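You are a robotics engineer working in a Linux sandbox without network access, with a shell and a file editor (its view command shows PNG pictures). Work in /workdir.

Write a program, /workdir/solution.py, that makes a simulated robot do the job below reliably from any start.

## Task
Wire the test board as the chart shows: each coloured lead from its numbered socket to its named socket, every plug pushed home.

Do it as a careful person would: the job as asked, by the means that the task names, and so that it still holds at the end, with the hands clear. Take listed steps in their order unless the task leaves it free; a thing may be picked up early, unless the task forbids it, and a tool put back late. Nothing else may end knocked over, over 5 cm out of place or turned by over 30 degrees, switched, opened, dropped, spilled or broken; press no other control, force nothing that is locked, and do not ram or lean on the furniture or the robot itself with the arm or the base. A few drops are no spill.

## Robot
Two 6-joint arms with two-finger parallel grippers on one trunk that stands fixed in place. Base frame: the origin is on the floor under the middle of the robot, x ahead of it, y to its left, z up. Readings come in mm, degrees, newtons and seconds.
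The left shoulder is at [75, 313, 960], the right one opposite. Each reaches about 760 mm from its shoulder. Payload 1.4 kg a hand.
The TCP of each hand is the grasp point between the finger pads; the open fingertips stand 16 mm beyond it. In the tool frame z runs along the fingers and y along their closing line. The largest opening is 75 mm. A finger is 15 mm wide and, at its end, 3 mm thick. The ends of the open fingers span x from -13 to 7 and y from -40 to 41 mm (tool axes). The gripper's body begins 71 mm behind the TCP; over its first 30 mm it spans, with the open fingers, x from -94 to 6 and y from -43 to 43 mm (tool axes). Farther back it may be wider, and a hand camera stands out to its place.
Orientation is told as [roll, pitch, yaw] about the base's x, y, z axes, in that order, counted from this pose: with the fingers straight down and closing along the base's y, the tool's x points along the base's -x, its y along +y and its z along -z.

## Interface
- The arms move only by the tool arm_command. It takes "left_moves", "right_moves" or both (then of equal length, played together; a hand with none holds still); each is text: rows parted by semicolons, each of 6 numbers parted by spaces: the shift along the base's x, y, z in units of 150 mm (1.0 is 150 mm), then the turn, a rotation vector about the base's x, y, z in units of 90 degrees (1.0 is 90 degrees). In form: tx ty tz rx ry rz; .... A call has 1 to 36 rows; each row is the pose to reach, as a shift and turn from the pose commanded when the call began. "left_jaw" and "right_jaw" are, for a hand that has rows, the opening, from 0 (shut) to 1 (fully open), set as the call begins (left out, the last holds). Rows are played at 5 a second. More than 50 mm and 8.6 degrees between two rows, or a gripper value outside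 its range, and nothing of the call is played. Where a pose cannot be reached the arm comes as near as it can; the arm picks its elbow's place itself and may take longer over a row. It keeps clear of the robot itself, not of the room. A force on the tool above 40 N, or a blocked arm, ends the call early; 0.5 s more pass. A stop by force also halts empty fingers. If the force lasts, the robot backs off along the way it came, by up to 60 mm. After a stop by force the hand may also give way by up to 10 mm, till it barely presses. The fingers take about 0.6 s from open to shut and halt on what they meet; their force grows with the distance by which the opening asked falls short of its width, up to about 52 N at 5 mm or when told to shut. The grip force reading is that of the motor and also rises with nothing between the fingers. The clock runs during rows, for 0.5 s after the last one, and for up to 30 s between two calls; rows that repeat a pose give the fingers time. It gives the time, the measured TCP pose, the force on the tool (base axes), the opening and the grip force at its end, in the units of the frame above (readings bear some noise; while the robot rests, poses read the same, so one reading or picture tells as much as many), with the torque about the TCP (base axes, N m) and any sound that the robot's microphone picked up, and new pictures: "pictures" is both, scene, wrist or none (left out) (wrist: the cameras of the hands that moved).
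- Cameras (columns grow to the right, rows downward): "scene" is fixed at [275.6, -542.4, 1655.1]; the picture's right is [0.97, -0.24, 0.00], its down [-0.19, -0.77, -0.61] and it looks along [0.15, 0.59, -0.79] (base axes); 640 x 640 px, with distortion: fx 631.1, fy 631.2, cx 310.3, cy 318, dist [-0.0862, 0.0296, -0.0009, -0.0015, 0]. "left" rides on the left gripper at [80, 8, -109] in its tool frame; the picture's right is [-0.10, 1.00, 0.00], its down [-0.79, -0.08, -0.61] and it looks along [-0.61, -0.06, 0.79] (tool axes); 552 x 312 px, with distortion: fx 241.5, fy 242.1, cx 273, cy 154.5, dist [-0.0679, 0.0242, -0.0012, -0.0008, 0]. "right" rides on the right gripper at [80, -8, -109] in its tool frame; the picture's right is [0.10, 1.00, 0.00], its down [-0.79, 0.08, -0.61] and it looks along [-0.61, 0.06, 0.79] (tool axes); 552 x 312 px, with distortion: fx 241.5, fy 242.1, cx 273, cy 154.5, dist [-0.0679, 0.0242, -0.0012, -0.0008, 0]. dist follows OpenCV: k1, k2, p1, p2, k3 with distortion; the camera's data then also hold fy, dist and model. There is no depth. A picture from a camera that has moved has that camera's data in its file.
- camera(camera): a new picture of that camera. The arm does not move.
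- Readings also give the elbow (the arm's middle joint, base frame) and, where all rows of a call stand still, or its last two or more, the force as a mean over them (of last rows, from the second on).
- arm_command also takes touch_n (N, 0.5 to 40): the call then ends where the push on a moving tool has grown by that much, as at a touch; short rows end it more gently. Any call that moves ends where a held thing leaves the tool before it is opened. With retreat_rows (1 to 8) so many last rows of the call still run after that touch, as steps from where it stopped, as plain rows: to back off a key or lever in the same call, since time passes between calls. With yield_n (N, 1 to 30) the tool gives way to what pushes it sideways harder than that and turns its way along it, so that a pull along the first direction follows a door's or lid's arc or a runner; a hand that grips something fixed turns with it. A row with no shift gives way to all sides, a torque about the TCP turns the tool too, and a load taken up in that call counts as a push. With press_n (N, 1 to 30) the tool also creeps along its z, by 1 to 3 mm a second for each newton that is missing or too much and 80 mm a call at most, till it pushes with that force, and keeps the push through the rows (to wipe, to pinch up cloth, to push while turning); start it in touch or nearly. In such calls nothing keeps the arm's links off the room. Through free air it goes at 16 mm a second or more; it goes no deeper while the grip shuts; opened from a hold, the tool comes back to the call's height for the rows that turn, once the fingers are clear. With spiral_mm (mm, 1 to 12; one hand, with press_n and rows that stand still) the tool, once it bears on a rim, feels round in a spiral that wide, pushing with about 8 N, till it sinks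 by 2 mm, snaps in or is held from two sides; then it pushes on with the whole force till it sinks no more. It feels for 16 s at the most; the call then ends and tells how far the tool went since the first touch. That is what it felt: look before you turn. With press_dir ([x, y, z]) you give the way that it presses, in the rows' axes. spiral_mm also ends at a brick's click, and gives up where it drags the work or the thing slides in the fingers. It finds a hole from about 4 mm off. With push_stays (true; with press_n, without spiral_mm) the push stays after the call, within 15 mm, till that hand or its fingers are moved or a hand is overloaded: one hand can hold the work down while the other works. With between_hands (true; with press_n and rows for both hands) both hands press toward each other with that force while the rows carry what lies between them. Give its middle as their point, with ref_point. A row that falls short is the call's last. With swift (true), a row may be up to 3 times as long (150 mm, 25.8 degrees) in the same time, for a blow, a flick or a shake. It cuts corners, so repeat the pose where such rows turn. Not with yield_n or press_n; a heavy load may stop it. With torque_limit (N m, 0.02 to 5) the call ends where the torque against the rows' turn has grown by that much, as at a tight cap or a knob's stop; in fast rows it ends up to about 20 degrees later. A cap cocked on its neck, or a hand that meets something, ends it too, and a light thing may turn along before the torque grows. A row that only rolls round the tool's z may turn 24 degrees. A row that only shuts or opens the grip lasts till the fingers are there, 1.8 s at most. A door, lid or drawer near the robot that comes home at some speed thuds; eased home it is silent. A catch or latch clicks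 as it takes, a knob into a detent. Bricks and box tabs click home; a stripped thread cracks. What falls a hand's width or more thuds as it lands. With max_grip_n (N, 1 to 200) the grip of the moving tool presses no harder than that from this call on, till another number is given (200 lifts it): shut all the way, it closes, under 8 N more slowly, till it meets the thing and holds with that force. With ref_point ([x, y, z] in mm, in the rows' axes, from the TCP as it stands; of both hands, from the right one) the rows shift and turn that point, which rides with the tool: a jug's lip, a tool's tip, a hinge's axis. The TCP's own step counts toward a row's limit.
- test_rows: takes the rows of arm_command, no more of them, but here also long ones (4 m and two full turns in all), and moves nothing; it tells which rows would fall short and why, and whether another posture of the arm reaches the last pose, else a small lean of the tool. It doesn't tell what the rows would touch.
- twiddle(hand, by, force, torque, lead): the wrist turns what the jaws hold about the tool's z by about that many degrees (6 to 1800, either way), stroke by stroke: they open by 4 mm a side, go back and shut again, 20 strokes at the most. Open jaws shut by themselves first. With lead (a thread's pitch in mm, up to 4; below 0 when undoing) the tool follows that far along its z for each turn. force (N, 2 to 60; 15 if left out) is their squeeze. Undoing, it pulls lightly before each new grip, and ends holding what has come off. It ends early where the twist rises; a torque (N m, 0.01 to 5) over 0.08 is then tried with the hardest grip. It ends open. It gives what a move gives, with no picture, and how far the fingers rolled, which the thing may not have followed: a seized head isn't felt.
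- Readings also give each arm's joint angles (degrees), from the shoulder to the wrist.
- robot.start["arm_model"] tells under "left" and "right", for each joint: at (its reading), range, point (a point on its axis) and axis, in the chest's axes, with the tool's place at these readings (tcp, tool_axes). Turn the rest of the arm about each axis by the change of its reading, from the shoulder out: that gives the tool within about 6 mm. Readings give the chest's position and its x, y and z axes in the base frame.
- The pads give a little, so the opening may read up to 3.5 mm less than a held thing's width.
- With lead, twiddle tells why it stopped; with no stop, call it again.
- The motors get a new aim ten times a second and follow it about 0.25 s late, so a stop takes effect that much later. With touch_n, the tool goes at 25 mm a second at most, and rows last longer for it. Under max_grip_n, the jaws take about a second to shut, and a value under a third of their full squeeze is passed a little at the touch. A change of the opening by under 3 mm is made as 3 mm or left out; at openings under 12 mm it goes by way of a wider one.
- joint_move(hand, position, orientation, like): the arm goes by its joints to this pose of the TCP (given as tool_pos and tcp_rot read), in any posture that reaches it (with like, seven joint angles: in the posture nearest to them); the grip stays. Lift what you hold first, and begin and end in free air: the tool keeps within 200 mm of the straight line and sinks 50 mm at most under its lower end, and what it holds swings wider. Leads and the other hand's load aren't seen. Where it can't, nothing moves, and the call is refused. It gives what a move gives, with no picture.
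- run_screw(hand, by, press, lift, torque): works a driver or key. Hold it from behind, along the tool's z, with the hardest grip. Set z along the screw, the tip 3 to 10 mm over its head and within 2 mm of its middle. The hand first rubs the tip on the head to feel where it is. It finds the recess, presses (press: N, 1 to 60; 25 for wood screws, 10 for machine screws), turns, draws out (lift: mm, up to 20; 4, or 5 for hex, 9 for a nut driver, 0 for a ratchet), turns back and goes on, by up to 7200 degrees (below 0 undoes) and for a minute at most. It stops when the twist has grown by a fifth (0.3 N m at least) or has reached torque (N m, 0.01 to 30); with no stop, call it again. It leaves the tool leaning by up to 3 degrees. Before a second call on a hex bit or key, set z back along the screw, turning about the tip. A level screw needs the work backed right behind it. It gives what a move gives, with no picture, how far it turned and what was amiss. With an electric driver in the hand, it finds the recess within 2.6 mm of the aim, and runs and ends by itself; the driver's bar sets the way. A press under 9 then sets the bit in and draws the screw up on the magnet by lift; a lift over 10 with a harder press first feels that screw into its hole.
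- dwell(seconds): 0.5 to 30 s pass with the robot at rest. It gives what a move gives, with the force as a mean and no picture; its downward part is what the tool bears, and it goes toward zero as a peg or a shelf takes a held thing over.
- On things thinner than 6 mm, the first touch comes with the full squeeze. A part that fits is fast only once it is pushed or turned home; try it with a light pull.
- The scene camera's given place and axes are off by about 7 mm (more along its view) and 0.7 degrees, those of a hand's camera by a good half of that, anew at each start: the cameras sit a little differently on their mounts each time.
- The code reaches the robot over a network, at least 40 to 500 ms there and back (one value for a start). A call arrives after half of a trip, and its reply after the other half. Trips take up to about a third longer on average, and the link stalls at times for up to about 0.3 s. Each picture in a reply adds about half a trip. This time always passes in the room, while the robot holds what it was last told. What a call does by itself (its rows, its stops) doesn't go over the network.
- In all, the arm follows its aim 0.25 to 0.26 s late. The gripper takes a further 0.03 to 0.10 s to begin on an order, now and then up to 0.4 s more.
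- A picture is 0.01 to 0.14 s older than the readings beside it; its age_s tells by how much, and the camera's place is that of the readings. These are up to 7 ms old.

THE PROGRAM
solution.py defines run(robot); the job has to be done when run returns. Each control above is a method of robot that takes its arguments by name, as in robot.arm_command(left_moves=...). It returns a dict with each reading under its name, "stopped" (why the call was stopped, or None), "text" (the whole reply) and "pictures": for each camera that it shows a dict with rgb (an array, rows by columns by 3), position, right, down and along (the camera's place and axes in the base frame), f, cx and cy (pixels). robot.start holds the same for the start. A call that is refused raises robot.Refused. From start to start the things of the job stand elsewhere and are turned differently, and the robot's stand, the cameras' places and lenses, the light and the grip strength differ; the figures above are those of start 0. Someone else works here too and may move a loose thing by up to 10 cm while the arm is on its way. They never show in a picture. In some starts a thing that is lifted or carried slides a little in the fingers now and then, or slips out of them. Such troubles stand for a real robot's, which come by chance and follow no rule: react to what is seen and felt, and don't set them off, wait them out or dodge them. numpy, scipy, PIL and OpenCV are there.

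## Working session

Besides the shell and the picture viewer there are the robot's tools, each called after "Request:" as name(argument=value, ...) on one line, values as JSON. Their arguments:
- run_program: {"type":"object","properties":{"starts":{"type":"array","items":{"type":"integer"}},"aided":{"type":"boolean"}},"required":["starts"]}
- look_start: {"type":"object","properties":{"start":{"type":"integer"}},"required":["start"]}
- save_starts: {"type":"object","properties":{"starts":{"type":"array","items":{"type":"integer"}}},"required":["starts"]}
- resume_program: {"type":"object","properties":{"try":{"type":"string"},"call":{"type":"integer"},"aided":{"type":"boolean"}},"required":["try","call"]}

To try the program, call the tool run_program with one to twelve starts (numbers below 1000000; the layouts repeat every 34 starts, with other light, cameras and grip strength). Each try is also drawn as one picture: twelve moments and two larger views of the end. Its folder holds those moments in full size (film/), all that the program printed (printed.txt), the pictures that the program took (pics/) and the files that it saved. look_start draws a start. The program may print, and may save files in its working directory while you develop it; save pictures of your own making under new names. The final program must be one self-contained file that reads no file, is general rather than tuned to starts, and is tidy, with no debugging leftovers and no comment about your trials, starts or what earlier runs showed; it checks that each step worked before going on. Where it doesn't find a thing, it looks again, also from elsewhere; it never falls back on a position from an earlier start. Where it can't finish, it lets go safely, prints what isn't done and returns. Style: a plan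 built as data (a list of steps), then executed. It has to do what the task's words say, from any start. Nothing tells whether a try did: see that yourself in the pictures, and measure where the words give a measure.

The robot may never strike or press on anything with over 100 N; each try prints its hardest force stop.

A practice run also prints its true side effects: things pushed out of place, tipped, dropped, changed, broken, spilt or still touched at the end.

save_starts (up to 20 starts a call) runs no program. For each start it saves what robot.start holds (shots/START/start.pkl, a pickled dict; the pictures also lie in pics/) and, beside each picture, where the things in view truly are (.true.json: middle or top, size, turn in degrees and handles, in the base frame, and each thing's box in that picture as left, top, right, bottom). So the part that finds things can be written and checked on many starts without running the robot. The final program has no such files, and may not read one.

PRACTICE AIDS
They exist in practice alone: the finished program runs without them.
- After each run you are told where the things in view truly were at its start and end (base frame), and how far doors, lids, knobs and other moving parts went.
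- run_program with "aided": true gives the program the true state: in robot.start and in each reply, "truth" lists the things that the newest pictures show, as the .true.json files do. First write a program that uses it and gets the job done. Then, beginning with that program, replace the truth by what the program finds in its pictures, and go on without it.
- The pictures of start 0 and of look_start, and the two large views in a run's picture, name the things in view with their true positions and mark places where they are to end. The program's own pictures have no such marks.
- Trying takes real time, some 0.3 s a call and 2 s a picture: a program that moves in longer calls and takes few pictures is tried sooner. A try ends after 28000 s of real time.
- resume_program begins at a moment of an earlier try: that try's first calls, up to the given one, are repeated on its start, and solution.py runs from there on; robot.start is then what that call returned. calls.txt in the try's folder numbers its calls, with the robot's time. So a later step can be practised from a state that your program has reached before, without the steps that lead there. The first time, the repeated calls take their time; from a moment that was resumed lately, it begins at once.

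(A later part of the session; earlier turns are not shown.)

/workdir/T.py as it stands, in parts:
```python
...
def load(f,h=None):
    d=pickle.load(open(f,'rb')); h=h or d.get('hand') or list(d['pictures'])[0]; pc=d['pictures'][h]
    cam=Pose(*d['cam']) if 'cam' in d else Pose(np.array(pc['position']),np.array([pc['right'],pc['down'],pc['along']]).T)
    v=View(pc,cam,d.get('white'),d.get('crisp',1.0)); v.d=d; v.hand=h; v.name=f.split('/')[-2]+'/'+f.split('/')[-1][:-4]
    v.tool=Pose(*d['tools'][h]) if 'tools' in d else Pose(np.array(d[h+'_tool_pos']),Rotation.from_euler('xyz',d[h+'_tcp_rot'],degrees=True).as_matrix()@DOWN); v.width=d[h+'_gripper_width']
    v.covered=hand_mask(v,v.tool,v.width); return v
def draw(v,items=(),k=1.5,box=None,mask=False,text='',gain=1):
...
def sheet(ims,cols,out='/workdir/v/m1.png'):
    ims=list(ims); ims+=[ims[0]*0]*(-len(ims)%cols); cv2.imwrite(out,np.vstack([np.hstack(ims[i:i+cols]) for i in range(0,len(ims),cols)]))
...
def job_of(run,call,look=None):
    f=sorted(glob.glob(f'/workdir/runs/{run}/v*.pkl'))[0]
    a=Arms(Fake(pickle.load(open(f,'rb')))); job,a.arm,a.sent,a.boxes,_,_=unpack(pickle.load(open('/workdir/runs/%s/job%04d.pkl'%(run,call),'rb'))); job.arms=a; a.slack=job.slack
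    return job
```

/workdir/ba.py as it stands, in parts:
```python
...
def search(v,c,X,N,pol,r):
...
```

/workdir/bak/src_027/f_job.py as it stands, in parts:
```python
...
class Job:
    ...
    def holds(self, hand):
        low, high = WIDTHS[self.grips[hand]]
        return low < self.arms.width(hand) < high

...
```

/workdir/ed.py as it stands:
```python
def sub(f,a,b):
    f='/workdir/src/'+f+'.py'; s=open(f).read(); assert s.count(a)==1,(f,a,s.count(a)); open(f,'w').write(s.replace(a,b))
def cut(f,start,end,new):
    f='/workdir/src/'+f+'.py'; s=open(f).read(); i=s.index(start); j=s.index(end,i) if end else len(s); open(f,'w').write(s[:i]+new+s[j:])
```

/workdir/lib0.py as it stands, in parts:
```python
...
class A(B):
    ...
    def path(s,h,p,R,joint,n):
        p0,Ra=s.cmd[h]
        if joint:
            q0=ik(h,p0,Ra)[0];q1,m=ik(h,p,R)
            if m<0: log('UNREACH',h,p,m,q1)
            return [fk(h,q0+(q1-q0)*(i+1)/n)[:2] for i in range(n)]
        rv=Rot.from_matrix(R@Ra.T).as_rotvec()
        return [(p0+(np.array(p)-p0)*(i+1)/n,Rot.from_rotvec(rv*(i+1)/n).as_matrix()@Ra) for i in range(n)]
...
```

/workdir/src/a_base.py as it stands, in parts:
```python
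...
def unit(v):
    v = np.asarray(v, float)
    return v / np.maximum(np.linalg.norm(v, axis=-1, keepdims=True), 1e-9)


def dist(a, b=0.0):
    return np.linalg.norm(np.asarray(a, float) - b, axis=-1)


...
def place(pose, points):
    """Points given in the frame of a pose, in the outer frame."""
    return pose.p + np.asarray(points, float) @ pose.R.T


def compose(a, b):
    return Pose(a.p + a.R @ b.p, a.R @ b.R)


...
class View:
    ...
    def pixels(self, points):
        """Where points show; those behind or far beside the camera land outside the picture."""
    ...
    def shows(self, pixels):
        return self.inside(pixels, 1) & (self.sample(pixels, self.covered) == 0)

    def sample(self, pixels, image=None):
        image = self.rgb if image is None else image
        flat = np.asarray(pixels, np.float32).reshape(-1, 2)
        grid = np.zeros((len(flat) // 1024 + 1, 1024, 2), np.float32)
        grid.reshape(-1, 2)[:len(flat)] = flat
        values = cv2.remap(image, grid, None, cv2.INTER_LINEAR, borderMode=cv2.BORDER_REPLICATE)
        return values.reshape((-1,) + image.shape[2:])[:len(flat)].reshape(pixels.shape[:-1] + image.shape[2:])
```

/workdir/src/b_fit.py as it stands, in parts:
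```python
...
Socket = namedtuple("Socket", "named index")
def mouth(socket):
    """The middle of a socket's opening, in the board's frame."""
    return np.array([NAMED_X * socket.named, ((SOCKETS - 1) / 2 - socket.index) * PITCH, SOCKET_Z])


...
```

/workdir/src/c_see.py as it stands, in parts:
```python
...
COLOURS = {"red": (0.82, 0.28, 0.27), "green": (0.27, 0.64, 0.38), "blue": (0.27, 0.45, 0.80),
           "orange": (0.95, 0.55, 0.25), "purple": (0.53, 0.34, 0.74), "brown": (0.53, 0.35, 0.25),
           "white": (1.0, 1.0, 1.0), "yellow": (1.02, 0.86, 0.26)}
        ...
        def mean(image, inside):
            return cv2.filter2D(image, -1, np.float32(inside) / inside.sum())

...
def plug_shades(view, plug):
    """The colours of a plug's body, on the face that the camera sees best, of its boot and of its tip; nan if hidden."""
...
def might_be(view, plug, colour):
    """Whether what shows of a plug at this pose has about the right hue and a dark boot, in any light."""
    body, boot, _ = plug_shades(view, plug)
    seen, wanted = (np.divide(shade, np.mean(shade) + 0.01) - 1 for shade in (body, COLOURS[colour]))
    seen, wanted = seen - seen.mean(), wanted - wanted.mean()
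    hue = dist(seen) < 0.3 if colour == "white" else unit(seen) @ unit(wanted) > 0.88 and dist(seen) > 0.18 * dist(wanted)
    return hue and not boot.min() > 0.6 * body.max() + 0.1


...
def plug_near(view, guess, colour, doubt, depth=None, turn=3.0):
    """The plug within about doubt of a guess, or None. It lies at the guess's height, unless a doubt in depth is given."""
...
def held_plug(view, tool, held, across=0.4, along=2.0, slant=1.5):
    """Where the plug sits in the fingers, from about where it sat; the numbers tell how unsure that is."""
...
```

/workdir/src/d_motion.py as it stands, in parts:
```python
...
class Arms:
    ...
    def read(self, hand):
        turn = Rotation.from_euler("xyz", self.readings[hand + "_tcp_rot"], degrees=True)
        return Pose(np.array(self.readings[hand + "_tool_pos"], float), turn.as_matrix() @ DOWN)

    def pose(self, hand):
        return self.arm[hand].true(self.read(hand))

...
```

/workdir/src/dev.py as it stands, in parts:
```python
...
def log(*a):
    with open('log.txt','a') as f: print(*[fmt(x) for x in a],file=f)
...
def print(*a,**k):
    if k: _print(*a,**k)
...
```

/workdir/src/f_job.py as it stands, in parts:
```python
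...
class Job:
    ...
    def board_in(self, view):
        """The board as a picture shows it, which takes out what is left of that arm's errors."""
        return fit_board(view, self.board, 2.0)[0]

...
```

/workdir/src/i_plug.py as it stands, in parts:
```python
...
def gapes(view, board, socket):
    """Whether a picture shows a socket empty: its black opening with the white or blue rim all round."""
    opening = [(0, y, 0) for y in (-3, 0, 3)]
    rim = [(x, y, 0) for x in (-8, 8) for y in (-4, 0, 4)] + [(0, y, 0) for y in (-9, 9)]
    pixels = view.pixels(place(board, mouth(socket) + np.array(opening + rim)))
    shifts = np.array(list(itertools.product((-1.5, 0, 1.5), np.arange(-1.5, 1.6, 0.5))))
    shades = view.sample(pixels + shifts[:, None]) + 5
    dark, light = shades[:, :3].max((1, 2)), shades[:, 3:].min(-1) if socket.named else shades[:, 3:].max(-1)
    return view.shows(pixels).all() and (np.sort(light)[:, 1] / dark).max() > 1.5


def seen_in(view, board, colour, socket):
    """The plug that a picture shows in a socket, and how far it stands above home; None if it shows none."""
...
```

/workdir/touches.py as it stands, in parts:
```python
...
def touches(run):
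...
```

```bash
cd /workdir && sed -n 1262,1282p runs/046_start2998/log.txt | sed -E 's/\.0([],) ])/\1/g; s/, / /g' | cut -c1-420; grep -n -B3 -A3 "89 N" runs/046_start2998/calls.txt | cut -c1-400 | head -30
```

```text
  mv r t 1564.2 [365.3 -201.2 857.3] [-0.2 9.8 18.1] err [0.1 -1.9 0.2] F [-0.63 -0.14 0.34] w 30.8  
  mv r t 1565.4 [366.4 -200.2 932.8] [-0.2 9.9 18.2] err [1.3 -0.9 0.7] F [1 0.3 -1.6] w 30.8  
  mv r t 1568.3 [360.7 -259.5 844.7] [2.5 -22 80.6] err [1 0.4 0.2] F [0.6 0.7 0.8] w 30.8  
  mv r t 1569.7 [372.1 -253.5 811.5] [0.2 -24.8 82.1] err [1.6 -1.8 1] F [-0.6 0.21 1.28] w 30.8  
  look r 156 
plug_near 0.1s 39.76 d [1.7 -0.7 -0.7] turn 4.53 [375.7 -225.7 745.8] wide -8 lean 91
plug_near 0.5s 49.33 d [0.9 -1.8 -0] turn 11.95 [375.1 -226.9 746.6] wide -7 lean 90
  mv r t 1572.3 [375.3 -239 778.4] [0 -25 83.5] err [1.6 -0.1 1.4] F [-0.03 -0.48 1.45] w 30.8  
  look r 157 
plug_near 0.0s 51.04 d [0.1 2.8 -1.1] turn 1.48 [375.2 -224.1 745.6] wide -7 lean 90
plug_near 0.1s 51.5 d [0.2 3.8 -1.8] turn 2.2 [375.3 -223.1 744.8] wide -7 lean 90
  mv r t 1574.2 [373.7 -235.8 776.3] [0.1 -25.1 83.4] err [1.4 0.5 1.5] F [0.16 -0.62 1.88] w 30.8  
  mv r t 1576.1 [374.9 -236.4 756.9] [0.2 -25 83.3] err [2.5 0.1 0.6] F [0.01 -0.11 1.51] w 30.8  
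  mv r t 1577.4 [374.4 -236.1 756.9] [0 -25.1 83.4] err [3 0.1 -0.3] F [2.88 -0.3 0.48] w 30.8  
  mv r t 1578.8 [372.8 -235.8 757.2] [0 -25.1 83.5] err [1.9 0.4 -1] F [2.96 -0.35 -2.24] w 30.8  
  mv r t 1580 [381 -235 767.9] [-1.9 -25.8 84.3] err [10.2 1.1 9.7] F [2.3 -1.6 6.6] w 13.7 stopped in row 1 (right hand): the force on the tool passed its limit at 89 N (the reading ['stops so far: 1 the hardest at 89 N']
  mv r t 1581.8 [380.9 -234 825.8] [-1.8 -25.8 84.4] err [-0.1 1 -2.1] F [-0.1 -0.3 -3.3] w 13.7  ['stops so far: 1 the hardest at 89 N']
  mv r t 1583.1 [380.9 -234.9 869.8] [-1.6 -25.7 84.1] err [-0.1 0.1 -3.1] F [-0.3 0.4 -2.4] w 13.7  ['stops so far: 1 the hardest at 89 N']
  mv r t 1586.9 [381 -235.6 996.6] [1.5 -79.7 50.1] err [-0.1 -0.6 -3.4] F [3.43 -0.73 0.19] w 13.7  ['stops so far: 1 the hardest at 89 N']
  mv r t 1589.3 [380.2 -234.3 1000.9] [-2 -79.9 53.6] err [-0.8 0.7 0.9] F [2.72 -0.57 0.42] w 13.7  ['stops so far: 1 the hardest at 89 N']
  mv r t 1592.8 [381.2 -232 1262.4] [-178.7 -69.9 -149.7] err [0.2 3 2.4] F [-0.2 -0.77 0.05] w 13.7  ['stops so far: 1 the hardest at 89 N']
```

```bash
cd /workdir && grep -n -E " 15(7[6-9]|8[01])\.[0-9]" runs/046_start2998/calls.txt | cut -c1-600; head -3 runs/046_start2998/calls.txt | cut -c1-200; python3 - <<'E'
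exec(open('T.py').read())
sheet([draw(load(f'runs/046_start2998/v{n}.pkl'),k=1.3) for n in (151,152,153,154,155,156,157,158)],2)
E
```

```text
843:843 1576.1 s arm_command
844:844 1577.4 s arm_command
845:845 1578.8 s arm_command
846:846 1580.0 s arm_command
847:847 1581.8 s arm_command
1 1.5 s arm_command
2 4.5 s arm_command
3 4.7 s camera
```

View /workdir/v/m1.png

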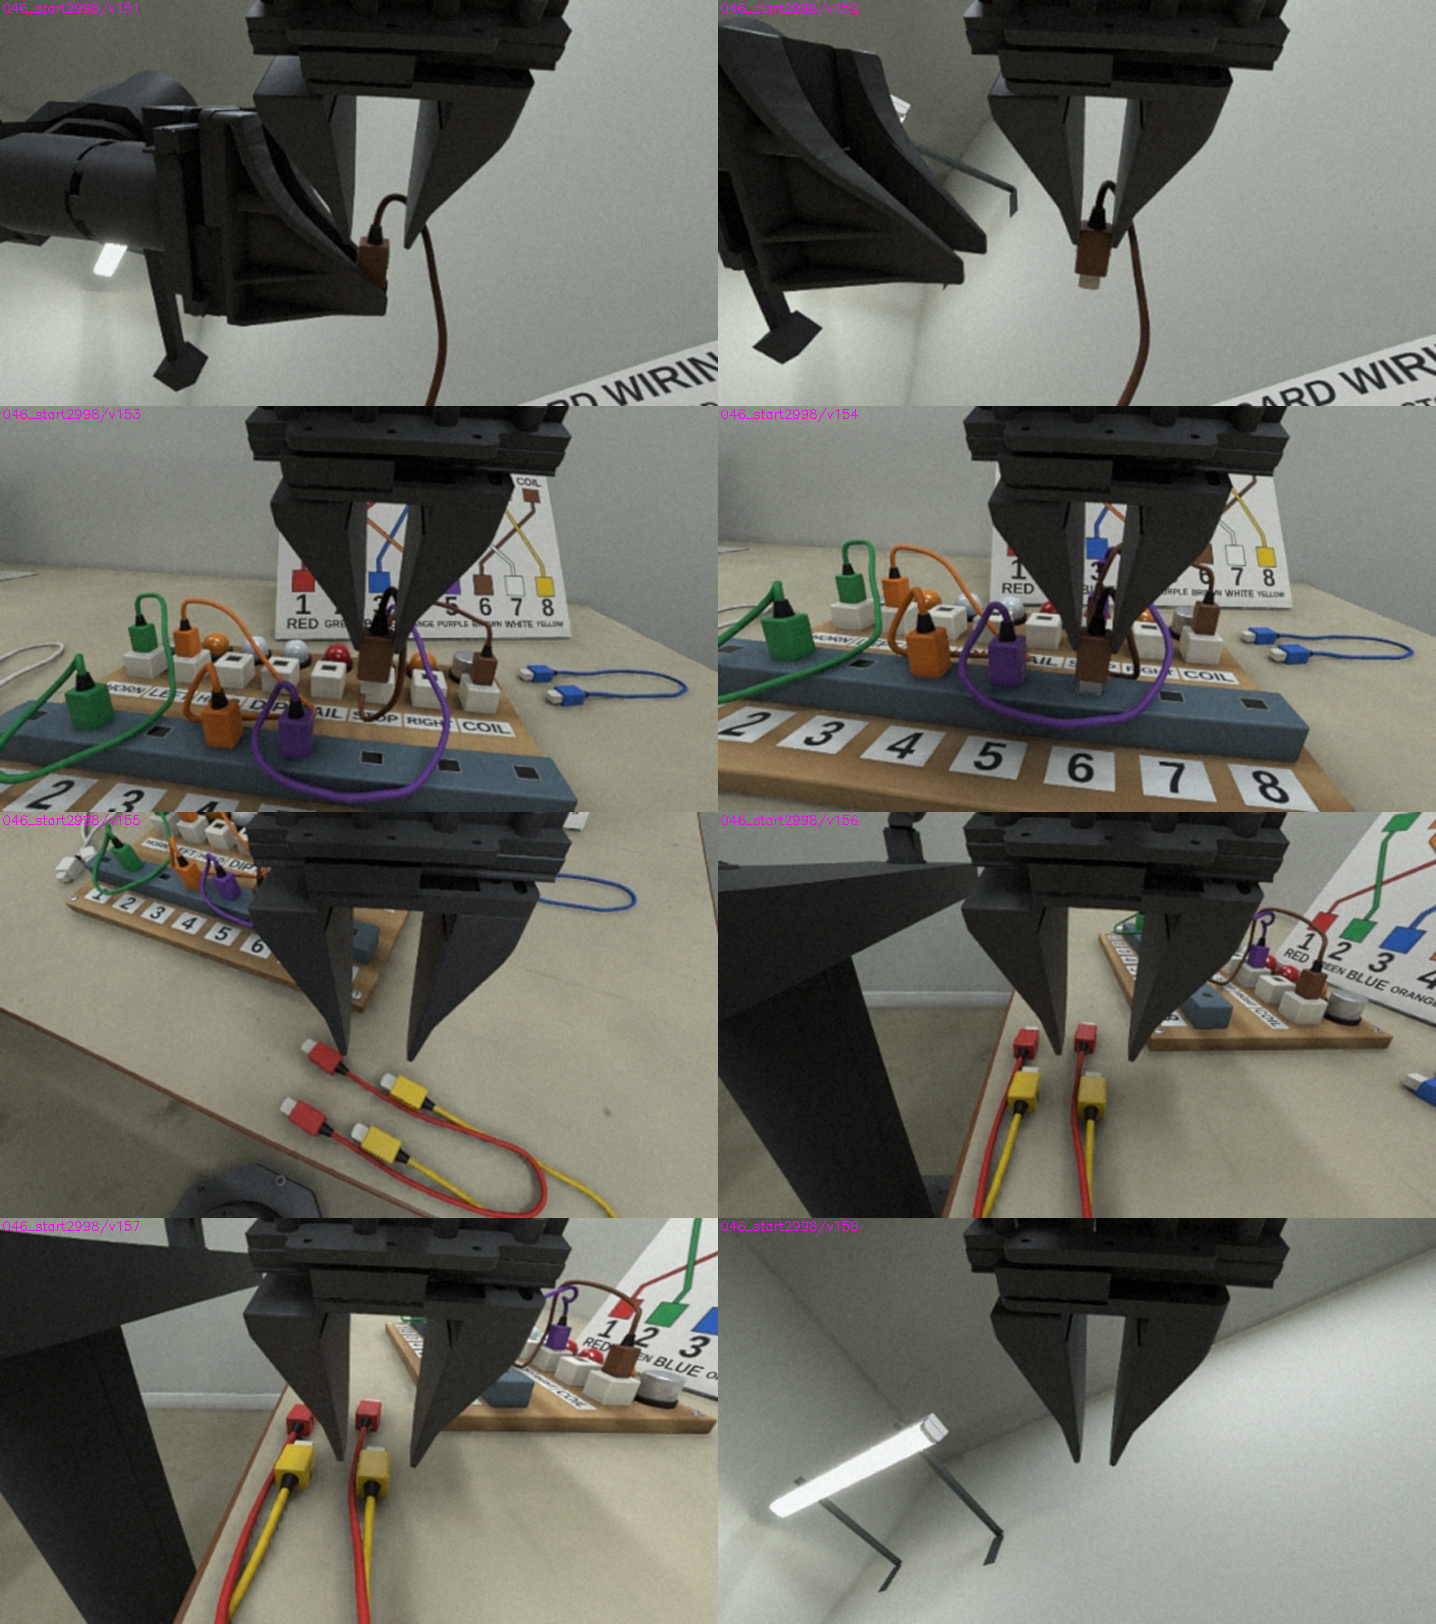

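```bash
cd /workdir && grep JOINT_RANGE bak/src_044/a_base.py; ./K 046_start2998 1593 30; echo; ./K 046_start3014 479 30; python3 - <<'E'
exec(open('T.py').read())
import re
def looks(run,call):
    on=False; out=[]
    for l in open(f'runs/{run}/log.txt'):
        if l.startswith('KEEP'): on=l.split()[5]==str(call)
        m=re.match(r'  look \w (\d+)',l)
        if on and m: out.append(f'runs/{run}/v{int(m[1]):03d}.pkl')
    return out
F=looks('046_start2998',467)+looks('046_start2998',1593)+looks('046_start3014',479)
print(F)
sheet([draw(load(f),k=.9) for f in F],3)
E
```

```text
JOINT_RANGE = np.array([[-148, 173], [-88, 118], [14, 175], [-88, 88], [2, 178], [-118, 118]], float)
KEEP press_again purple right call 1593 real 05:59:50 {}
mv r [279.8 -427.3 1002.3] [0.2 -0.3 -0.1] err [-0.2 2.7 2.3] F [-1.66 0.72 -1.44] w 28.1  [stops so far: 1 the hardest at 89 N]
mv r [548.5 -45 904.1] [0.2 -25.1 1.1] err [3 -0.3 1.6] F [7.9 3.9 0.4] w 28.1  [stops so far: 1 the hardest at 89 N]
mv r [546.8 -44.5 886.6] [-0 -24.9 1.3] err [1.3 0.1 -0.9] F [6.94 4.38 0.94] w 28.1  [stops so far: 1 the hardest at 89 N]
mv r [546.7 -44.1 842.3] [0.1 -25.2 1.3] err [1.2 0.6 4.8] F [2.18 1.14 0.85] w 28.1  [stops so far: 1 the hardest at 89 N]
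look r 272
fit_board 127.31 d [-0.3 0.3 0.9]
gapes True 5 True
STEPFAIL press_again purple itsis no longer in its socket [press_again grip_seated]
mv r [546.8 -44.9 841.4] [0.1 -25.2 1.2] err [1.4 -0.2 3.9] F [2.46 1.4 0.77] w 33.9  [stops so far: 1 the hardest at 89 N]
mv l [285.6 429 1000.4] [-0.2 -0.4 0.2] err [5.6 -0.9 0.4] F [-2.63 -1.25 -1.66] w 33.9  [stops so far: 1 the hardest at 89 N]
mv l [285.7 429 1000.4] [-0.2 -0.4 0.2] err [5.7 -1 0.4] F [-2.7 -1.19 -1.37] w 33.9  [stops so far: 1 the hardest at 89 N]
mv r [530.2 -43.4 876.7] [0.4 -25.1 1.5] err [1.7 1.6 3] F [6.1 2.2 -0.8] w 33.9  [stops so far: 1 the hardest at 89 N]
mv r [528.1 -43 938.9] [0.2 -25.3 1.4] err [-0.4 2 5.2] F [-7.3 -5.5 -1.7] w 33.9  [stops so far: 1 the hardest at 89 N]
mv r [280.6 -428.4 1001.7] [0.3 -0.4 0.1] err [0.6 1.6 1.7] F [-0.06 -0.66 -1.22] w 33.9  [stops so far: 1 the hardest at 89 N]

KEEP take_from_helper purple right call 479 real 05:23:25 {left: front}
look l 90
held_plug 42.03 [-9.9 0.1 9.9] slant 88.23 lean 106.6 centre [591.3 164.3 935.8]
mv r [539.3 -52.6 846.8] [-0.2 -22.7 0.3] err [-0.5 0.6 -1.2] F [5.98 2.94 -0.05] w 25.2
mv r [538.6 -53.3 860.5] [-0.1 -22.9 0.3] err [-1.1 -0.1 -2.5] F [5 2.2 -1.4] w 25.2
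mv r [281.5 -431.7 999.3] [0.1 -0.2 -0.1] err [1.5 -1.7 -0.7] F [-3.8 2.4 -1.8] w 25.2
meeting left [578.4 -18.5 1051.9] [56.3 -22.4 -105] 41.33 right [572.3 -54.7 1055] [101.9 -59.5 -44.7] 36.07 margin 34.85
mv l [583.9 181.9 962.4] [35.9 18.5 -87] err [-1.9 -2 -2.8] F [0.3 -0.1 -1.5] w 13
mv l [579 -16.8 1050.4] [55.7 -21.8 -104.7] err [0.6 1.6 -1.5] F [7.8 -5 2] w 13
mv l [578.9 -16.5 1049.8] [55.7 -21.8 -104.6] err [0.5 1.9 -2.1] F [4.24 -3.07 0.56] w 13
mv r [532.8 -111.6 1049.3] [102.2 -59.8 -45] err [-0.2 0.6 1.6] F [-2.57 -0.37 1.26] w 25.2
look l 91
held_plug 36.56 [-10.1 0.1 10] slant 87.95 lean 66.35 centre [581.1 -39.8 1053.1]
look r 92
plug_near 34.92 d [2.5 -1.5 2.2] turn 1.52 [583.9 -41.9 1055.5] wide -30 lean 66
mv r [562.8 -76.7 1051.9] [101.9 -58.2 -43.8] err [0.4 -1.1 -0.3] F [-4.49 -2.23 0.03] w 25.4
look r 93
plug_near NONE
STEPFAIL take_from_helper purple thewas not seen in the other hand [take_from_helper hand_over]
mv r [563.1 -77.2 1052] [101.9 -58.2 -43.9] err [0.7 -1.6 -0.2] F [-0.68 -0.39 0.23] w 34.3
mv r [555.9 -88.2 1022.1] [101.4 -58 -43.4] err [1.7 -0.1 1.5] F [0.2 0.8 1.5] w 34.3
mv r [556.7 -87.7 1063.3] [101.4 -58.1 -43.3] err [2.5 0.4 -2.3] F [1.9 0.1 -3] w 34.3
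mv r [281.5 -427.4 1001.1] [0 -0.3 -0.2] err [1.5 2.6 1.1] F [-1.47 0.67 0.01] w 34.3
['runs/046_start2998/v089.pkl', 'runs/046_start2998/v090.pkl', 'runs/046_start2998/v091.pkl', 'runs/046_start2998/v092.pkl', 'runs/046_start2998/v272.pkl', 'runs/046_start3014/v090.pkl', 'runs/046_start3014/v091.pkl', 'runs/046_start3014/v092.pkl', 'runs/046_start3014/v093.pkl']
```

View /workdir/v/m1.png

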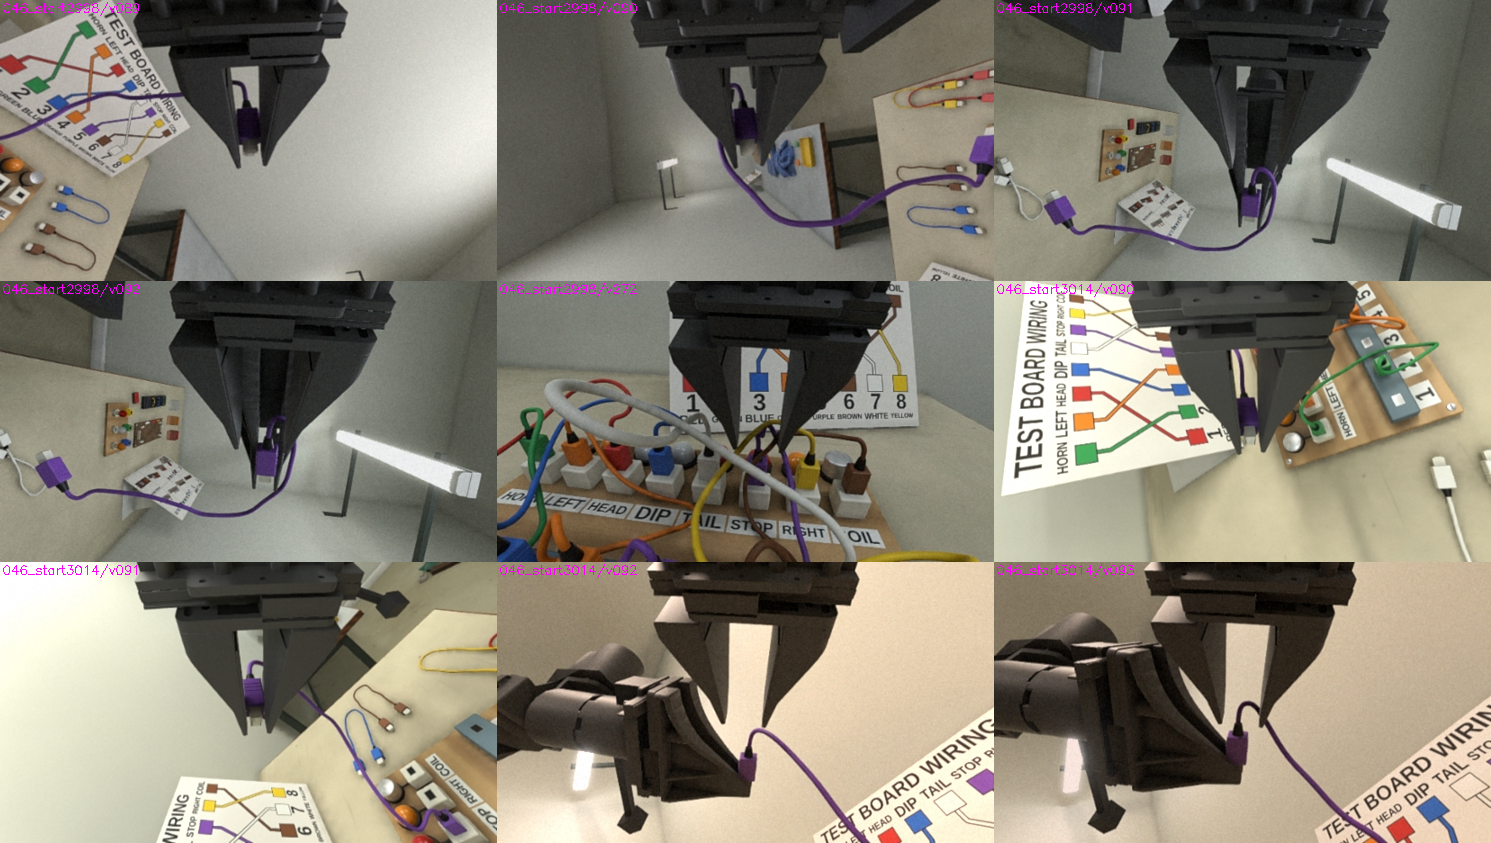

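```bash
cd /workdir && cat nf.py | head -40; cat >> T.py <<'E'
import re
def looks(run,call):
    on=False; out=[]
    for l in open(f'/workdir/runs/{run}/log.txt'):
        if l.startswith('KEEP'): on=str(call) in (l.split()[5],l.split()[3])
        m=re.match(r'  look \w (\d+)',l)
        if on and m: out.append(f'/workdir/runs/{run}/v{int(m[1]):03d}.pkl')
    return out
E
python3 - <<'E'
exec(open('T.py').read())
run='046_start3014'; job=job_of(run,479)
v1=load(f'runs/{run}/v091.pkl'); plug=compose(v1.tool,job.holds['left']); 
plug=compose(v1.tool,held_plug(v1,v1.tool,job.holds['left']).pose)
v2=load(f'runs/{run}/v092.pkl'); p=plug_near(v2,plug,'purple',14,4.0,2.0); print(p.support)
v3=load(f'runs/{run}/v093.pkl')
mb=might_be
def might_be(v,pl,c):
    b,boot,_=plug_shades(v,pl); seen,w=(np.divide(s,np.mean(s)+.01)-1 for s in (b,COLOURS[c])); seen-=seen.mean(); w-=w.mean()
    print((b*100).round(),(boot*100).round(),'cos %.2f sat %.2f'%(unit(seen)@unit(w),dist(seen)/dist(w)),mb(v,pl,c)); return mb(v,pl,c)
plug_near(v2,plug,'purple',14,4.0,2.0)
print(plug_near(v3,p.pose,'purple',3,2.0,2.0)); print(v3.white,v3.crisp, np.median(v3.rgb[v3.covered==0],0))
E
```

```text
# views in which plug_near found nothing during picks, with the guess drawn
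from T import *
import re
def picks(run):
    out=[];g=None
    for l in open(f'runs/{run}/log.txt'):
        if l.startswith('KEEP'): w=l.split(); on=w[1]=='pick_up'; col=w[2]; call=int(w[5]) if on else 0; g=None
        elif l.startswith('plan_pick') and 'NONE' not in l: g=np.array(eval(re.search(r'\[.*?\]',l)[0])); how=l.split(']')[1].strip()+']'; hand=l.split()[2]; k=0
        elif l.startswith('  look'): n=int(l.split()[2])
        elif l.startswith('lying_plugs') and l.count('(')>0: ly=eval(l[l.index('['):])
        elif l.startswith('plug_near') and g is not None:
            s,mid,hd=min(ly,key=lambda x:dist(x[1],g)); tip=rz(hd)[:,0]
            out.append(dict(f=f'runs/{run}/v{n:03d}.pkl',col=col,call=call,k=k,ok='NONE' not in l,guess=plug_at(g-12*tip,tip,np.cross(UP,tip)),how=how,line=l)); k+=1
    return out
if __name__=='__main__':
    ims=[]
    for run in sys.argv[1:]:
        for p in picks(run):
            if p['ok']: continue
            v=load(p['f']); u=v.pixels(p['guess'].p).astype(int); 
            ims.append(draw(v,[(plug_model,p['guess'])],k=1.4,box=(u[0]-110,u[1]-80,u[0]+110,u[1]+80),mask=True,text=p['col'][:2]+str(p['k']),gain=1.2))
    sheet(ims,4)
34.73220000346649
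[34. 22. 34.] [12. 10.  9.] cos 0.86 sat 0.63 False
[30. 21. 29.] [33. 23. 39.] cos 0.83 sat 0.51 False
[33. 22. 33.] [11.  9.  8.] cos 0.84 sat 0.59 False
[33. 22. 33.] [10.  9.  8.] cos 0.84 sat 0.60 False
[33. 22. 33.] [11.  9.  8.] cos 0.84 sat 0.59 False
[33. 21. 33.] [10.  9.  8.] cos 0.84 sat 0.62 False
[24. 21. 22.] [34. 22. 36.] cos 0.35 sat 0.20 False
[35. 23. 37.] [24. 15. 25.] cos 0.91 sat 0.63 True
[29. 18. 28.] [10.  9.  6.] cos 0.85 sat 0.60 False
None
[230.3 208.3 187.6] 0.9562856 [191. 174. 148.]
```

```bash
cd /workdir && cat ev_gape.py; grep -c "^gapes.*True$" runs/04[4-6]*/log.txt
```

```text
from ev_foot import *
def contrast(view,board,socket):
    opening=[(0,y,0) for y in (-3,0,3)]; rim=[(x,y,0) for x in (-8,8) for y in (-4,0,4)]+[(0,y,0) for y in (-9,9)]
    px=view.pixels(place(board,mouth(socket)+np.array(opening+rim)))
    if not view.shows(px).all(): return None
    sh=np.array(list(itertools.product((-1.5,0,1.5),np.arange(-1.5,1.6,0.5))))
    S=view.sample(px+sh[:,None])+5; a=S.mean(-1); m=S.max(-1)
    return (np.sort(a[:,3:])[:,1]/a[:,:3].max(1)).max(), ((np.sort(S.min(-1)[:,3:])[:,1] if socket.named else np.sort(m[:,3:])[:,1])/m[:,:3].max(1)).max()
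R=[]
for run in sys.argv[1:]:
    T=[t for t in touches(run) if t['kind']=='hover']
    for t in T:
        job=job_of(run,t['call']); v=load(t['f']); b,s,n=fit2(v,job.board,job.seated)
        col={k:l.colour for l in job.leads for k in (l.named,l.numbered)}
        for k in col:
            c=contrast(v,b,k)
            if c is None or dist(place(b,mouth(k)),v.pose.p)>260: continue
            pl=plug_near(v,compose(b,Pose(mouth(k),UPRIGHT)),col[k],3.0,0.5,2.0) if c[0]>1.5 else None
            R.append((t['f'][5:-4],col[k],k.named,k in job.seated,*c,pl.support if pl else 0))
pickle.dump(R,open('gape.pkl','wb'))
for named in (True,False):
    for seated in (False,True):
        X=np.array([r[4:] for r in R if r[2]==named and r[3]==seated])
        print('named',named,'seated',seated,len(X),'old',np.percentile(X[:,0],[5,25,50,95,100]),'new',np.percentile(X[:,1],[5,25,50,95,100]),'sup',np.percentile(X[:,2],[50,95,100]))
for r in R:
    if r[3] and r[4]>1.5: print(r[:3],np.round(r[4:],1))
runs/044_start2040/log.txt:0
runs/044_start2045/log.txt:0
runs/044_start2050/log.txt:2
runs/044_start2055/log.txt:0
runs/045_start2994/log.txt:0
runs/045_start2995/log.txt:0
runs/045_start2999/log.txt:0
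runs/045_start3000/log.txt:0
runs/046_start2998/log.txt:4
runs/046_start3004/log.txt:0
runs/046_start3012/log.txt:0
runs/046_start3014/log.txt:0
```

```bash
cd /workdir && cat ev_foot.py | head -20; cat > ev_gape2.py <<'E'
exec(open('T.py').read())
def feats(view,board,socket,colour):
    opening=[(0,y,0) for y in (-3,0,3)]; rim=[(x,y,0) for x in (-8,8) for y in (-4,0,4)]+[(0,y,0) for y in (-9,9)]
    px=view.pixels(place(board,mouth(socket)+np.array(opening+rim)))
    if not view.shows(px).all(): return None
    sh=np.array(list(itertools.product((-1.5,0,1.5),np.arange(-1.5,1.6,0.5))))
    S=view.sample(px+sh[:,None])+5
    dark,light=S[:,:3].max((1,2)),S[:,3:].min(-1) if socket.named else S[:,3:].max(-1)
    r=np.sort(light)[:,1]/dark; k=r.argmax(); o=(S[k,:3].mean(0)-5)/view.white
    return r[k],o*100,np.sort(light)[k]/dark[k]
ims=[]
for run in ('044_start2050','046_start2998'):
    n=0
    for l in open(f'runs/{run}/log.txt'):
        if l.startswith('KEEP'): call=int(l.split()[5] if l.split()[1]!='end' else l.split()[3])
        m=re.match(r'  look \w (\d+)',l)
        if m: n=int(m[1])
        if l.startswith('gapes') and l.strip().endswith('True'):
            s=Socket(*eval(re.search(r'\(.*\)',l)[0])); job=job_of(run,call); v=load(f'runs/{run}/v{n:03d}.pkl'); b=job.board_in(v)
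            col={k:x.colour for x in job.leads for k in (x.named,x.numbered)}[s]
            print(run,n,s,col,feats(v,b,s,col)); u=v.pixels(place(b,mouth(s))).astype(int)
            ims.append(draw(v,[place(b,mouth(s))],k=4,box=(u[0]-40,u[1]-30,u[0]+40,u[1]+40)))
sheet(ims,3)
# true empties
from ev_foot import touches
R=[]
for run in ('046_start2998','046_start3004','046_start3014','045_start2999'):
    for t in [t for t in touches(run) if t['kind']=='hover'][::3]:
        job=job_of(run,t['call']); v=load(t['f']); b=job.board_in(v)
        for k in [x for l in job.leads for x in (l.named,l.numbered) if x not in job.seated]:
            f=feats(v,b,k,None)
            if f and dist(place(b,mouth(k)),v.pose.p)<300: R.append((k.named,f[0],f[1].max(),f[1].max()-f[1].min(),f[2][0],f[2][1]))
R=np.array(R)
for nm in (1,0):
    X=R[R[:,0]==nm]; print('named',nm,len(X),(X[:,1]>1.5).mean()); X=X[X[:,1]>1.5]; print(np.percentile(X[:,1:],[2,10,50,90,98],axis=0))
E
python3 ev_gape2.py
```

```text
from touches import *
def edges2(vert=3,bottom=3,side=2):
    rows=[]
    def line(a,b,bright,count):
        a,b=np.array(a,float),np.array(b,float)
        for t in (np.arange(count)+0.7)/(count+0.4): rows.append(np.r_[a+t*(b-a),unit(b-a),bright])
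    for i in range(8):
        m=mouth(Socket(True,i))*[1,1,0]; n=mouth(Socket(False,i))*[1,1,0]
        line(m+[-12,-13,0],m+[-12,13,0],(1,0,1),bottom)
        for s in (1,-1):
            line(m+[-12,13*s,0],m+[12,13*s,0],(0,-s,1),bottom)
            line(m+[-12,13*s,0],m+[-12,13*s,22],(1,-s,0),vert)
            line(n+[57,20*s,0],n+[73,20*s,0],(0,-s,0),side)
    return np.split(np.array(rows),3,axis=1)
E2=[np.r_[a,b] for a,b in zip(BOARD_EDGES,edges2())]
def fit2(view,guess,seated,E=E2,doubt=2.0,sp=(4,1),only=True):
    boxes=[BAR]+[BLOCK+mouth(Socket(True,i))*[1,1,0] for i in range(8)]
    boxes=[(l+.6,h-.6) for l,h in boxes]+[(mouth(s)+[-8,-9,-1],mouth(s)+[8,9,26]) for s in seated]
    eye=place(inverse(guess),view.pose.p)
    keep=~np.any([box_hides(eye,E[0],l,h) for l,h in boxes],0)&view.shows(view.pixels(place(guess,E[0])))
044_start2050 179 Socket(named=True, index=5) purple (np.float32(2.9285946), array([17.3, 16.4, 14.7], dtype=float32), array([1.4, 2.9, 3.9, 3.9, 3.9, 4. , 4.3, 4.3], dtype=float32))
044_start2050 180 Socket(named=True, index=5) purple (np.float32(1.9586804), array([17.1, 15.4, 11.9], dtype=float32), array([1.7, 2. , 3.7, 3.9, 4. , 4.1, 4.3, 4.3], dtype=float32))
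046_start2998 272 Socket(named=True, index=5) purple (np.float32(1.5425532), array([20.9, 12.8, 25.8], dtype=float32), array([0.5, 1.5, 1.6, 1.8, 2. , 2. , 2.2, 2.6], dtype=float32))
046_start2998 288 Socket(named=False, index=5) brown (np.float32(2.101231), array([9. , 5.4, 2.4], dtype=float32), array([1.8, 2.1, 2.2, 3. , 3. , 3.1, 3.6, 3.8], dtype=float32))
046_start2998 288 Socket(named=False, index=6) white (np.float32(1.5326688), array([25.5, 26.2, 25.6], dtype=float32), array([1.2, 1.5, 1.5, 1.6, 1.6, 2.5, 2.8, 2.8], dtype=float32))
046_start2998 291 Socket(named=True, index=7) brown (np.float32(1.6652813), array([46.4, 42.8, 38.9], dtype=float32), array([1.1, 1.7, 1.9, 1.9, 1.9, 1.9, 2. , 2. ], dtype=float32))
named 1 70 0.8571428571428571
[[ 2.1 16.6  0.7  1.6  2.1]
 [ 2.5 17.4  1.2  2.5  2.5]
 [ 3.1 21.7  2.   3.   3.1]
 [ 3.8 30.5  4.3  3.8  3.8]
 [ 4.1 35.9  7.2  4.1  4.1]]
named 0 35 0.9428571428571428
[[ 1.8 11.8  0.4  1.7  1.8]
 [ 1.9 15.8  0.6  1.8  1.9]
 [ 2.1 21.2  1.5  2.1  2.1]
 [ 2.4 24.2  2.2  2.3  2.4]
 [ 2.5 26.2  3.2  2.5  2.5]]
```

View /workdir/v/m1.png

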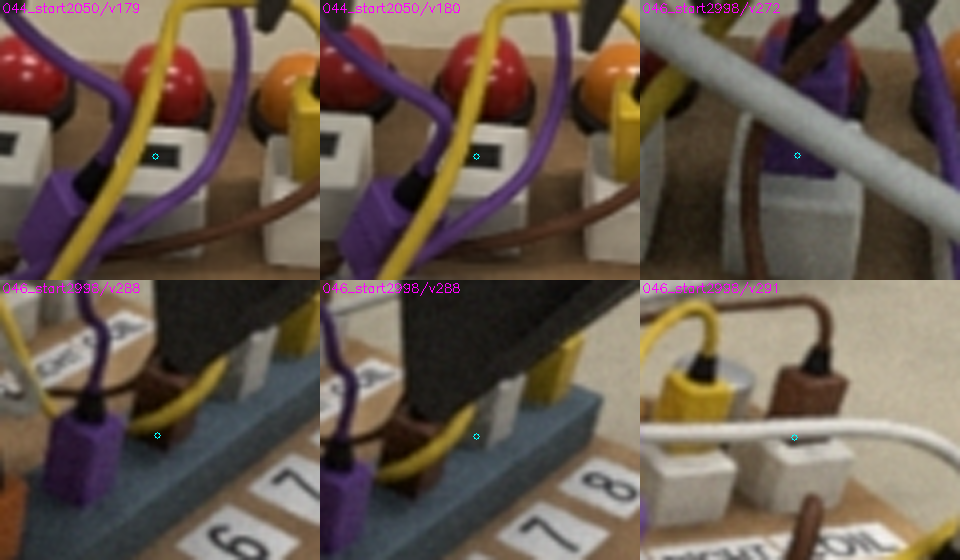

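```bash
cd /workdir && python3 - <<'E'
import sys; sys.path.insert(0,'/workdir')
from ed import *
sub('i_plug','''    dark, light = shades[:, :3].max((1, 2)), shades[:, 3:].min(-1) if socket.named else shades[:, 3:].max(-1)
    return view.shows(pixels).all() and (np.sort(light)[:, 1] / dark).max() > 1.5
''','''    dark, light = shades[:, :3].max((1, 2)), shades[:, 3:].min(-1) if socket.named else shades[:, 3:].max(-1)
    tint = shades[:, :3].mean(1) / view.white
    black = (np.sort(light)[:, 1] / dark > (1.85 if socket.named else 1.65)) & (tint.min(1) > 0.65 * tint.max(1))
    return view.shows(pixels).all() and black.any()
''')
sub('c_see','unit(seen) @ unit(wanted) > 0.88','unit(seen) @ unit(wanted) > 0.8')
E
./K 046_start3014 903 24 . 200; echo; ./K 046_start3014 938 22 "take|plug_near|held|STEP|w 1[0-9]"; echo;  ./K 046_start3014 998 400 "lower|foot|push_home|held|brush" | head -40
```

```text
mv l [456.1 32.5 1204.9] [101.7 -19.6 -124.1] err [0.9 -0.2 1.3] F [0.4 0.4 2.3] w 15.1
mv r [452.5 -115.6 960.5] [-21.5 -51.1 97.2] err [-0.8 1.5 1.9] F [-0.5 -0.5 1.9] w 14.6
mv l [456.2 31.1 1262.2] [101.9 -19.7 -124.3] err [1 -1.6 -1.4] F [0.1 0.4 -3.3] w 15.1
mv r [454.1 -115.8 1017.5] [-21.4 -51 97] err [0.7 1.2 -1.1] F [-0.3 0.9 -2.7] w 14.6
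mv l [491.6 42.2 1147.4] [77.1 -44 -91.6] err [1.2 -3.2 0.2] F [-4.6 4 -2.6] w 15.1
mv r [510.2 -207.6 1014.1] [-32.3 -25 96.7] err [2.1 3 2.1] F [-4.1 0.8 -2.3] w 14.6
mv l [488.9 42.8 1086.3] [76.7 -43.6 -91.1] err [-1.5 -2.6 -1] F [0.2 -1.8 1.9] w 15.1
mv r [510.6 -207.5 955] [-32.3 -24.9 96.7] err [2.5 3.2 3.1] F [1.7 -0.1 1.7] w 14.6
mv l [527.1 55.7 971.2] [30.8 -47.3 -38.3] err [1.5 -2.4 0.4] F [-3.8 4.3 -2] w 15.1
mv r [557.3 -233.5 982.1] [-42.3 0.8 91.7] err [2.4 -0.4 0.9] F [-6.5 -2.3 -1.3] w 14.6
mv l [564.1 70.1 916.8] [0 -26.3 -0.1] err [3.3 -0.6 2.4] F [-7.3 2.9 -1.2] w 15.1
mv r [588.2 -168.6 1010] [-55.9 25.5 81.5] err [1.6 -0.3 1] F [-4.5 -3.1 -0.4] w 14.6
mv l [561.5 72.1 852.4] [0.6 -25.4 -0.2] err [0.7 1.4 -2] F [-1.5 0.2 -0.5] w 15.1 stopped in row 4 right hand: the held thing left the tool; the commanded pose is now the [heard: thud]
mv r [590.8 -167.5 951.9] [-56 25.5 81.4] err [4.2 0.8 2.9] F [2 1.9 -0.2] w 0 stopped in row 4 right hand: the held thing left the tool; the commanded pose is now the [heard: thud]
STEPFAILin red an arm was stopped on its way [plug_in carry travel travel]
mv r [590.8 -167.7 951.8] [-55.9 25.5 81.4] err [0 -0.2 -0.1] F [0.66 0.46 0.39] w 34.1
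mv r [588.4 -168.8 993.2] [-55.9 25.6 81.5] err [-2.4 -1.3 -3.7] F [0.9 0.6 -2.7] w 34.1
mv r [277.3 -430.5 1000.8] [-0.4 -0.1 -0] err [-2.7 -0.5 0.8] F [1.08 -1.02 0.63] w 34.1
mv r [279.6 -430.7 1000] [0.1 -0.1 -0.1] err [-0.4 -0.7 -0] F [2.36 -0.97 0.92] w 34.1
mv l [562.3 72.3 914.4] [0.4 -25.8 -0.1] err [0.8 0.2 2.1] F [-4.8 2.7 -1.1] w 15.1
mv l [561.9 73.1 996.1] [-55.4 25.5 42] err [0.4 1 -3.9] F [6.99 -0.78 -0.34] w 15.1
mv l [561.6 71.9 1000.1] [-56.5 25.7 41.8] err [0.1 -0.2 0.1] F [5.6 -1.02 -0.36] w 15.1
mv l [561.9 71 1261.7] [-110.1 -0 64.7] err [0.4 -1.1 1.7] F [-4.61 1.72 -1.64] w 15.1
mv l [560.1 71.2 1265.7] [-110.4 -0.3 65.4] err [-1.4 -0.9 5.6] F [-0.23 0.05 -2.62] w 15.1

KEEP take_from_helper red left call 938 real 05:35:22 {right: front}
held_plug 36.36 [-9.1 -0 11.1] slant 94.33 lean 90.72 centre [415.5 17.2 1259.9]
mv r [381.4 -39 1258.3] [-85.7 5.2 124.6] err [2.5 -0.4 -5.7] F [1.91 1.59 2.11] w 14.9
held_plug 36.64 [-9.1 -0 11.1] slant 94.25 lean 95.92 centre [379.7 -15.5 1255.5]
plug_near 59.43 d [-0.1 2.7 -0.2] turn 1.99 [379.1 -12.5 1255.1] wide 84 lean 97
plug_near 49.73 d [-0.3 0.9 0.3] turn 2.45 [378.9 -11.5 1255.4] wide 72 lean 97
mv l [382.1 3 1253.2] [99.3 -3.5 -174.2] err [0.5 -0.1 3.7] F [1.1 0.93 -0.25] w 17
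plug_near 59.15 d [1.5 6.2 0.5] turn 1.89 [382.1 -10.8 1258.7] wide -84 lean 98
plug_near 53.3 d [-0.6 -0.1 -0.4] turn 1.93 [381.7 -10.8 1258.2] wide 88 lean 98
mv l [385.3 2.7 1254.7] [99.3 -1 -176.7] err [0.1 -1.3 3.6] F [-1.6 1 -0.89] w 16.3
STEPFAIL take_from_helper red thecould not be handed over [take_from_helper hand_over]

held_plug 24.03 [1.7 0.1 25.2] slant 26.99 lean 2.47 centre [572 70.3 843.7]
lower at [-1.5 0 0] bears -10.8
push_home False 1.5
held_plug 21.26 [1.4 0.1 24.8] slant 26.3 lean 1.83 centre [572.3 69.9 798.7]
footing [3.3 -1.9 0]
lower at [-5 1.9 0] bears -10.3
push_home False 1.68
held_plug 24.23 [2 0.3 25.6] slant 27.5 lean 1.1 centre [569.3 72.5 798]
footing [-0.3 -0.5 0]
lower at [-7.3 1.8 0] bears -8.9
push_home False 3.06
held_plug 20.94 [1.3 0.6 24.8] slant 26.12 lean 0.94 centre [566.8 70.9 799.4]
footing [-2.6 -1.1 0]
lower at [-3.4 2.9 0] bears -10.1
push_home False 2.77
held_plug 22.79 [2.1 0.4 25.7] slant 27.78 lean 1.66 centre [570.4 72.6 798]
footing [0.7 -0.6 0]
brush 0.1s
held_plug 29.56 [2 -0.1 24.5] slant 26.8 lean 1.41 centre [572.6 69.5 843.8]
lower at [-9 2.7 0] bears -9.4
push_home False 1.17
held_plug 13.46 [2.1 0 24.7] slant 25.95 lean 1.82 centre [563.9 74.5 798.5]
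footing [-4.7 3.4 0]
lower at [-4.8 -0.1 0] bears -11.5
push_home False 3.11
held_plug 23.81 [2.4 0 25] slant 27.16 lean 1.63 centre [569.4 71.1 797.8]
footing [0.9 -0.2 0]
lower at [-0.1 0.4 0] bears -12.4
push_home False 2.33
held_plug 20.09 [1.6 0.3 24] slant 26.29 lean 1.6 centre [573.9 71.4 799]
footing [4.5 -1.4 0]
lower at [-8.9 1 0] bears -10.7
push_home False 2.28
held_plug 20.44 [1.8 0.1 24.2] slant 26.82 lean 1.95 centre [564.8 72.8 799.1]
footing [-4.5 0.8 0]
brush 0.1s
held_plug 27.26 [2.3 -0 23.6] slant 25.5 lean 1.9 centre [572 69.1 845]
lower at [-6.1 0.2 0] bears -8.6
push_home False 2.17
held_plug 25.09 [2.7 -0.3 24] slant 26.73 lean 2.84 centre [568.2 71.7 799.4]
```

```bash
cd /workdir && python3 - <<'E'
exec(open('T.py').read())
F=looks('046_start3014',890)[-2:]+looks('046_start3014',938)[-2:]+looks('046_start3014',963)[-2:]+looks('046_start3014',998)[:3]+looks('046_start3014',998)[-3:]
sheet([draw(load(f),k=1.6,box=(110,20,410,250),gain=1.1) for f in F],3)
E
./K 046_start3014 890 9; ./K 046_start3014 963 14;
```

```text
plug_from [401.4 -31.3 1001.8] wide -5 lean 4
find_hanging True
mv r [376 -71.5 1008.3] [0.8 -75.2 46.7] err [3.1 0.6 0.9] F [-4.1 -1.5 -1.6] w 39.8
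mv r [397.2 -97.1 993.1] [11.3 -78.4 73] err [2.6 1.1 0.8] F [-3.49 0.98 -0.14] w 39.8
mv r [399.3 -65.2 988.2] [14.7 -78.9 70.2] err [2 1.7 2.1] F [-2.64 -0.87 0.38] w 39.8
look r 164
plug_near 73.56 d [2.2 0.4 0.2] turn 2.9 [403.5 -30.3 1002] wide -5 lean 1
mv r [402.3 -40.1 981.9] [6.6 -76.6 78.6] err [2.2 1.3 2.7] F [-3.52 -1.18 0.02] w 39.8
mv r [402.6 -40.6 980.5] [6.1 -76.5 79.1] err [2.5 0.7 1.3] F [0.68 -0.11 0.06] w 14.6
look l 179
plug_near 42.56 d [1.2 5.4 -0.9] turn 1.79 [424.8 -11.5 1263] wide 35 lean 82
mv l [408 23.2 1261] [94.2 -30.4 -155.1] err [-1.9 -1.7 3] F [-2.2 1.39 -2.57] w 30.5
look l 180
plug_near 44.47 d [2.9 1.5 -1.8] turn 2.84 [427.6 -10 1261.1] wide 37 lean 82
mv l [424.9 5.3 1259.6] [95.1 -32.2 -154.5] err [-1 -0.5 5.1] F [-3.32 3.08 -1.84] w 30.5
mv l [425.4 4.3 1259] [96.2 -32.7 -154.7] err [0.3 -0.4 6.4] F [-0.12 1.49 2.75] w 30.5
mv l [424.9 4.2 1258.1] [96.8 -32.5 -155.2] err [1.1 -0.3 7] F [0.45 -0.07 1.46] w 30.5
mv l [425 4.6 1256.8] [96.4 -32.7 -155.1] err [1.2 0.1 5.7] F [-0.13 0.41 0.3] w 15.1
mv r [433.1 -38 1266.5] [-60.2 -8 134.6] err [3.8 -1 0.1] F [-0.77 -0.9 -1.73] w 30
mv r [393.2 -84 1299] [-60.3 -8.6 134.7] err [3.4 -0.3 -1.4] F [-1 0.8 -2.4] w 30
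look l 181
held_plug 16.1 [-0.3 1 22.1] slant 27.06 lean 80.44 centre [426.9 -7.5 1261.6]
held_plug 20.56 [0.6 0.5 25.1] slant 46.74 lean 71.29 centre [427.3 -13.3 1262.7]
```

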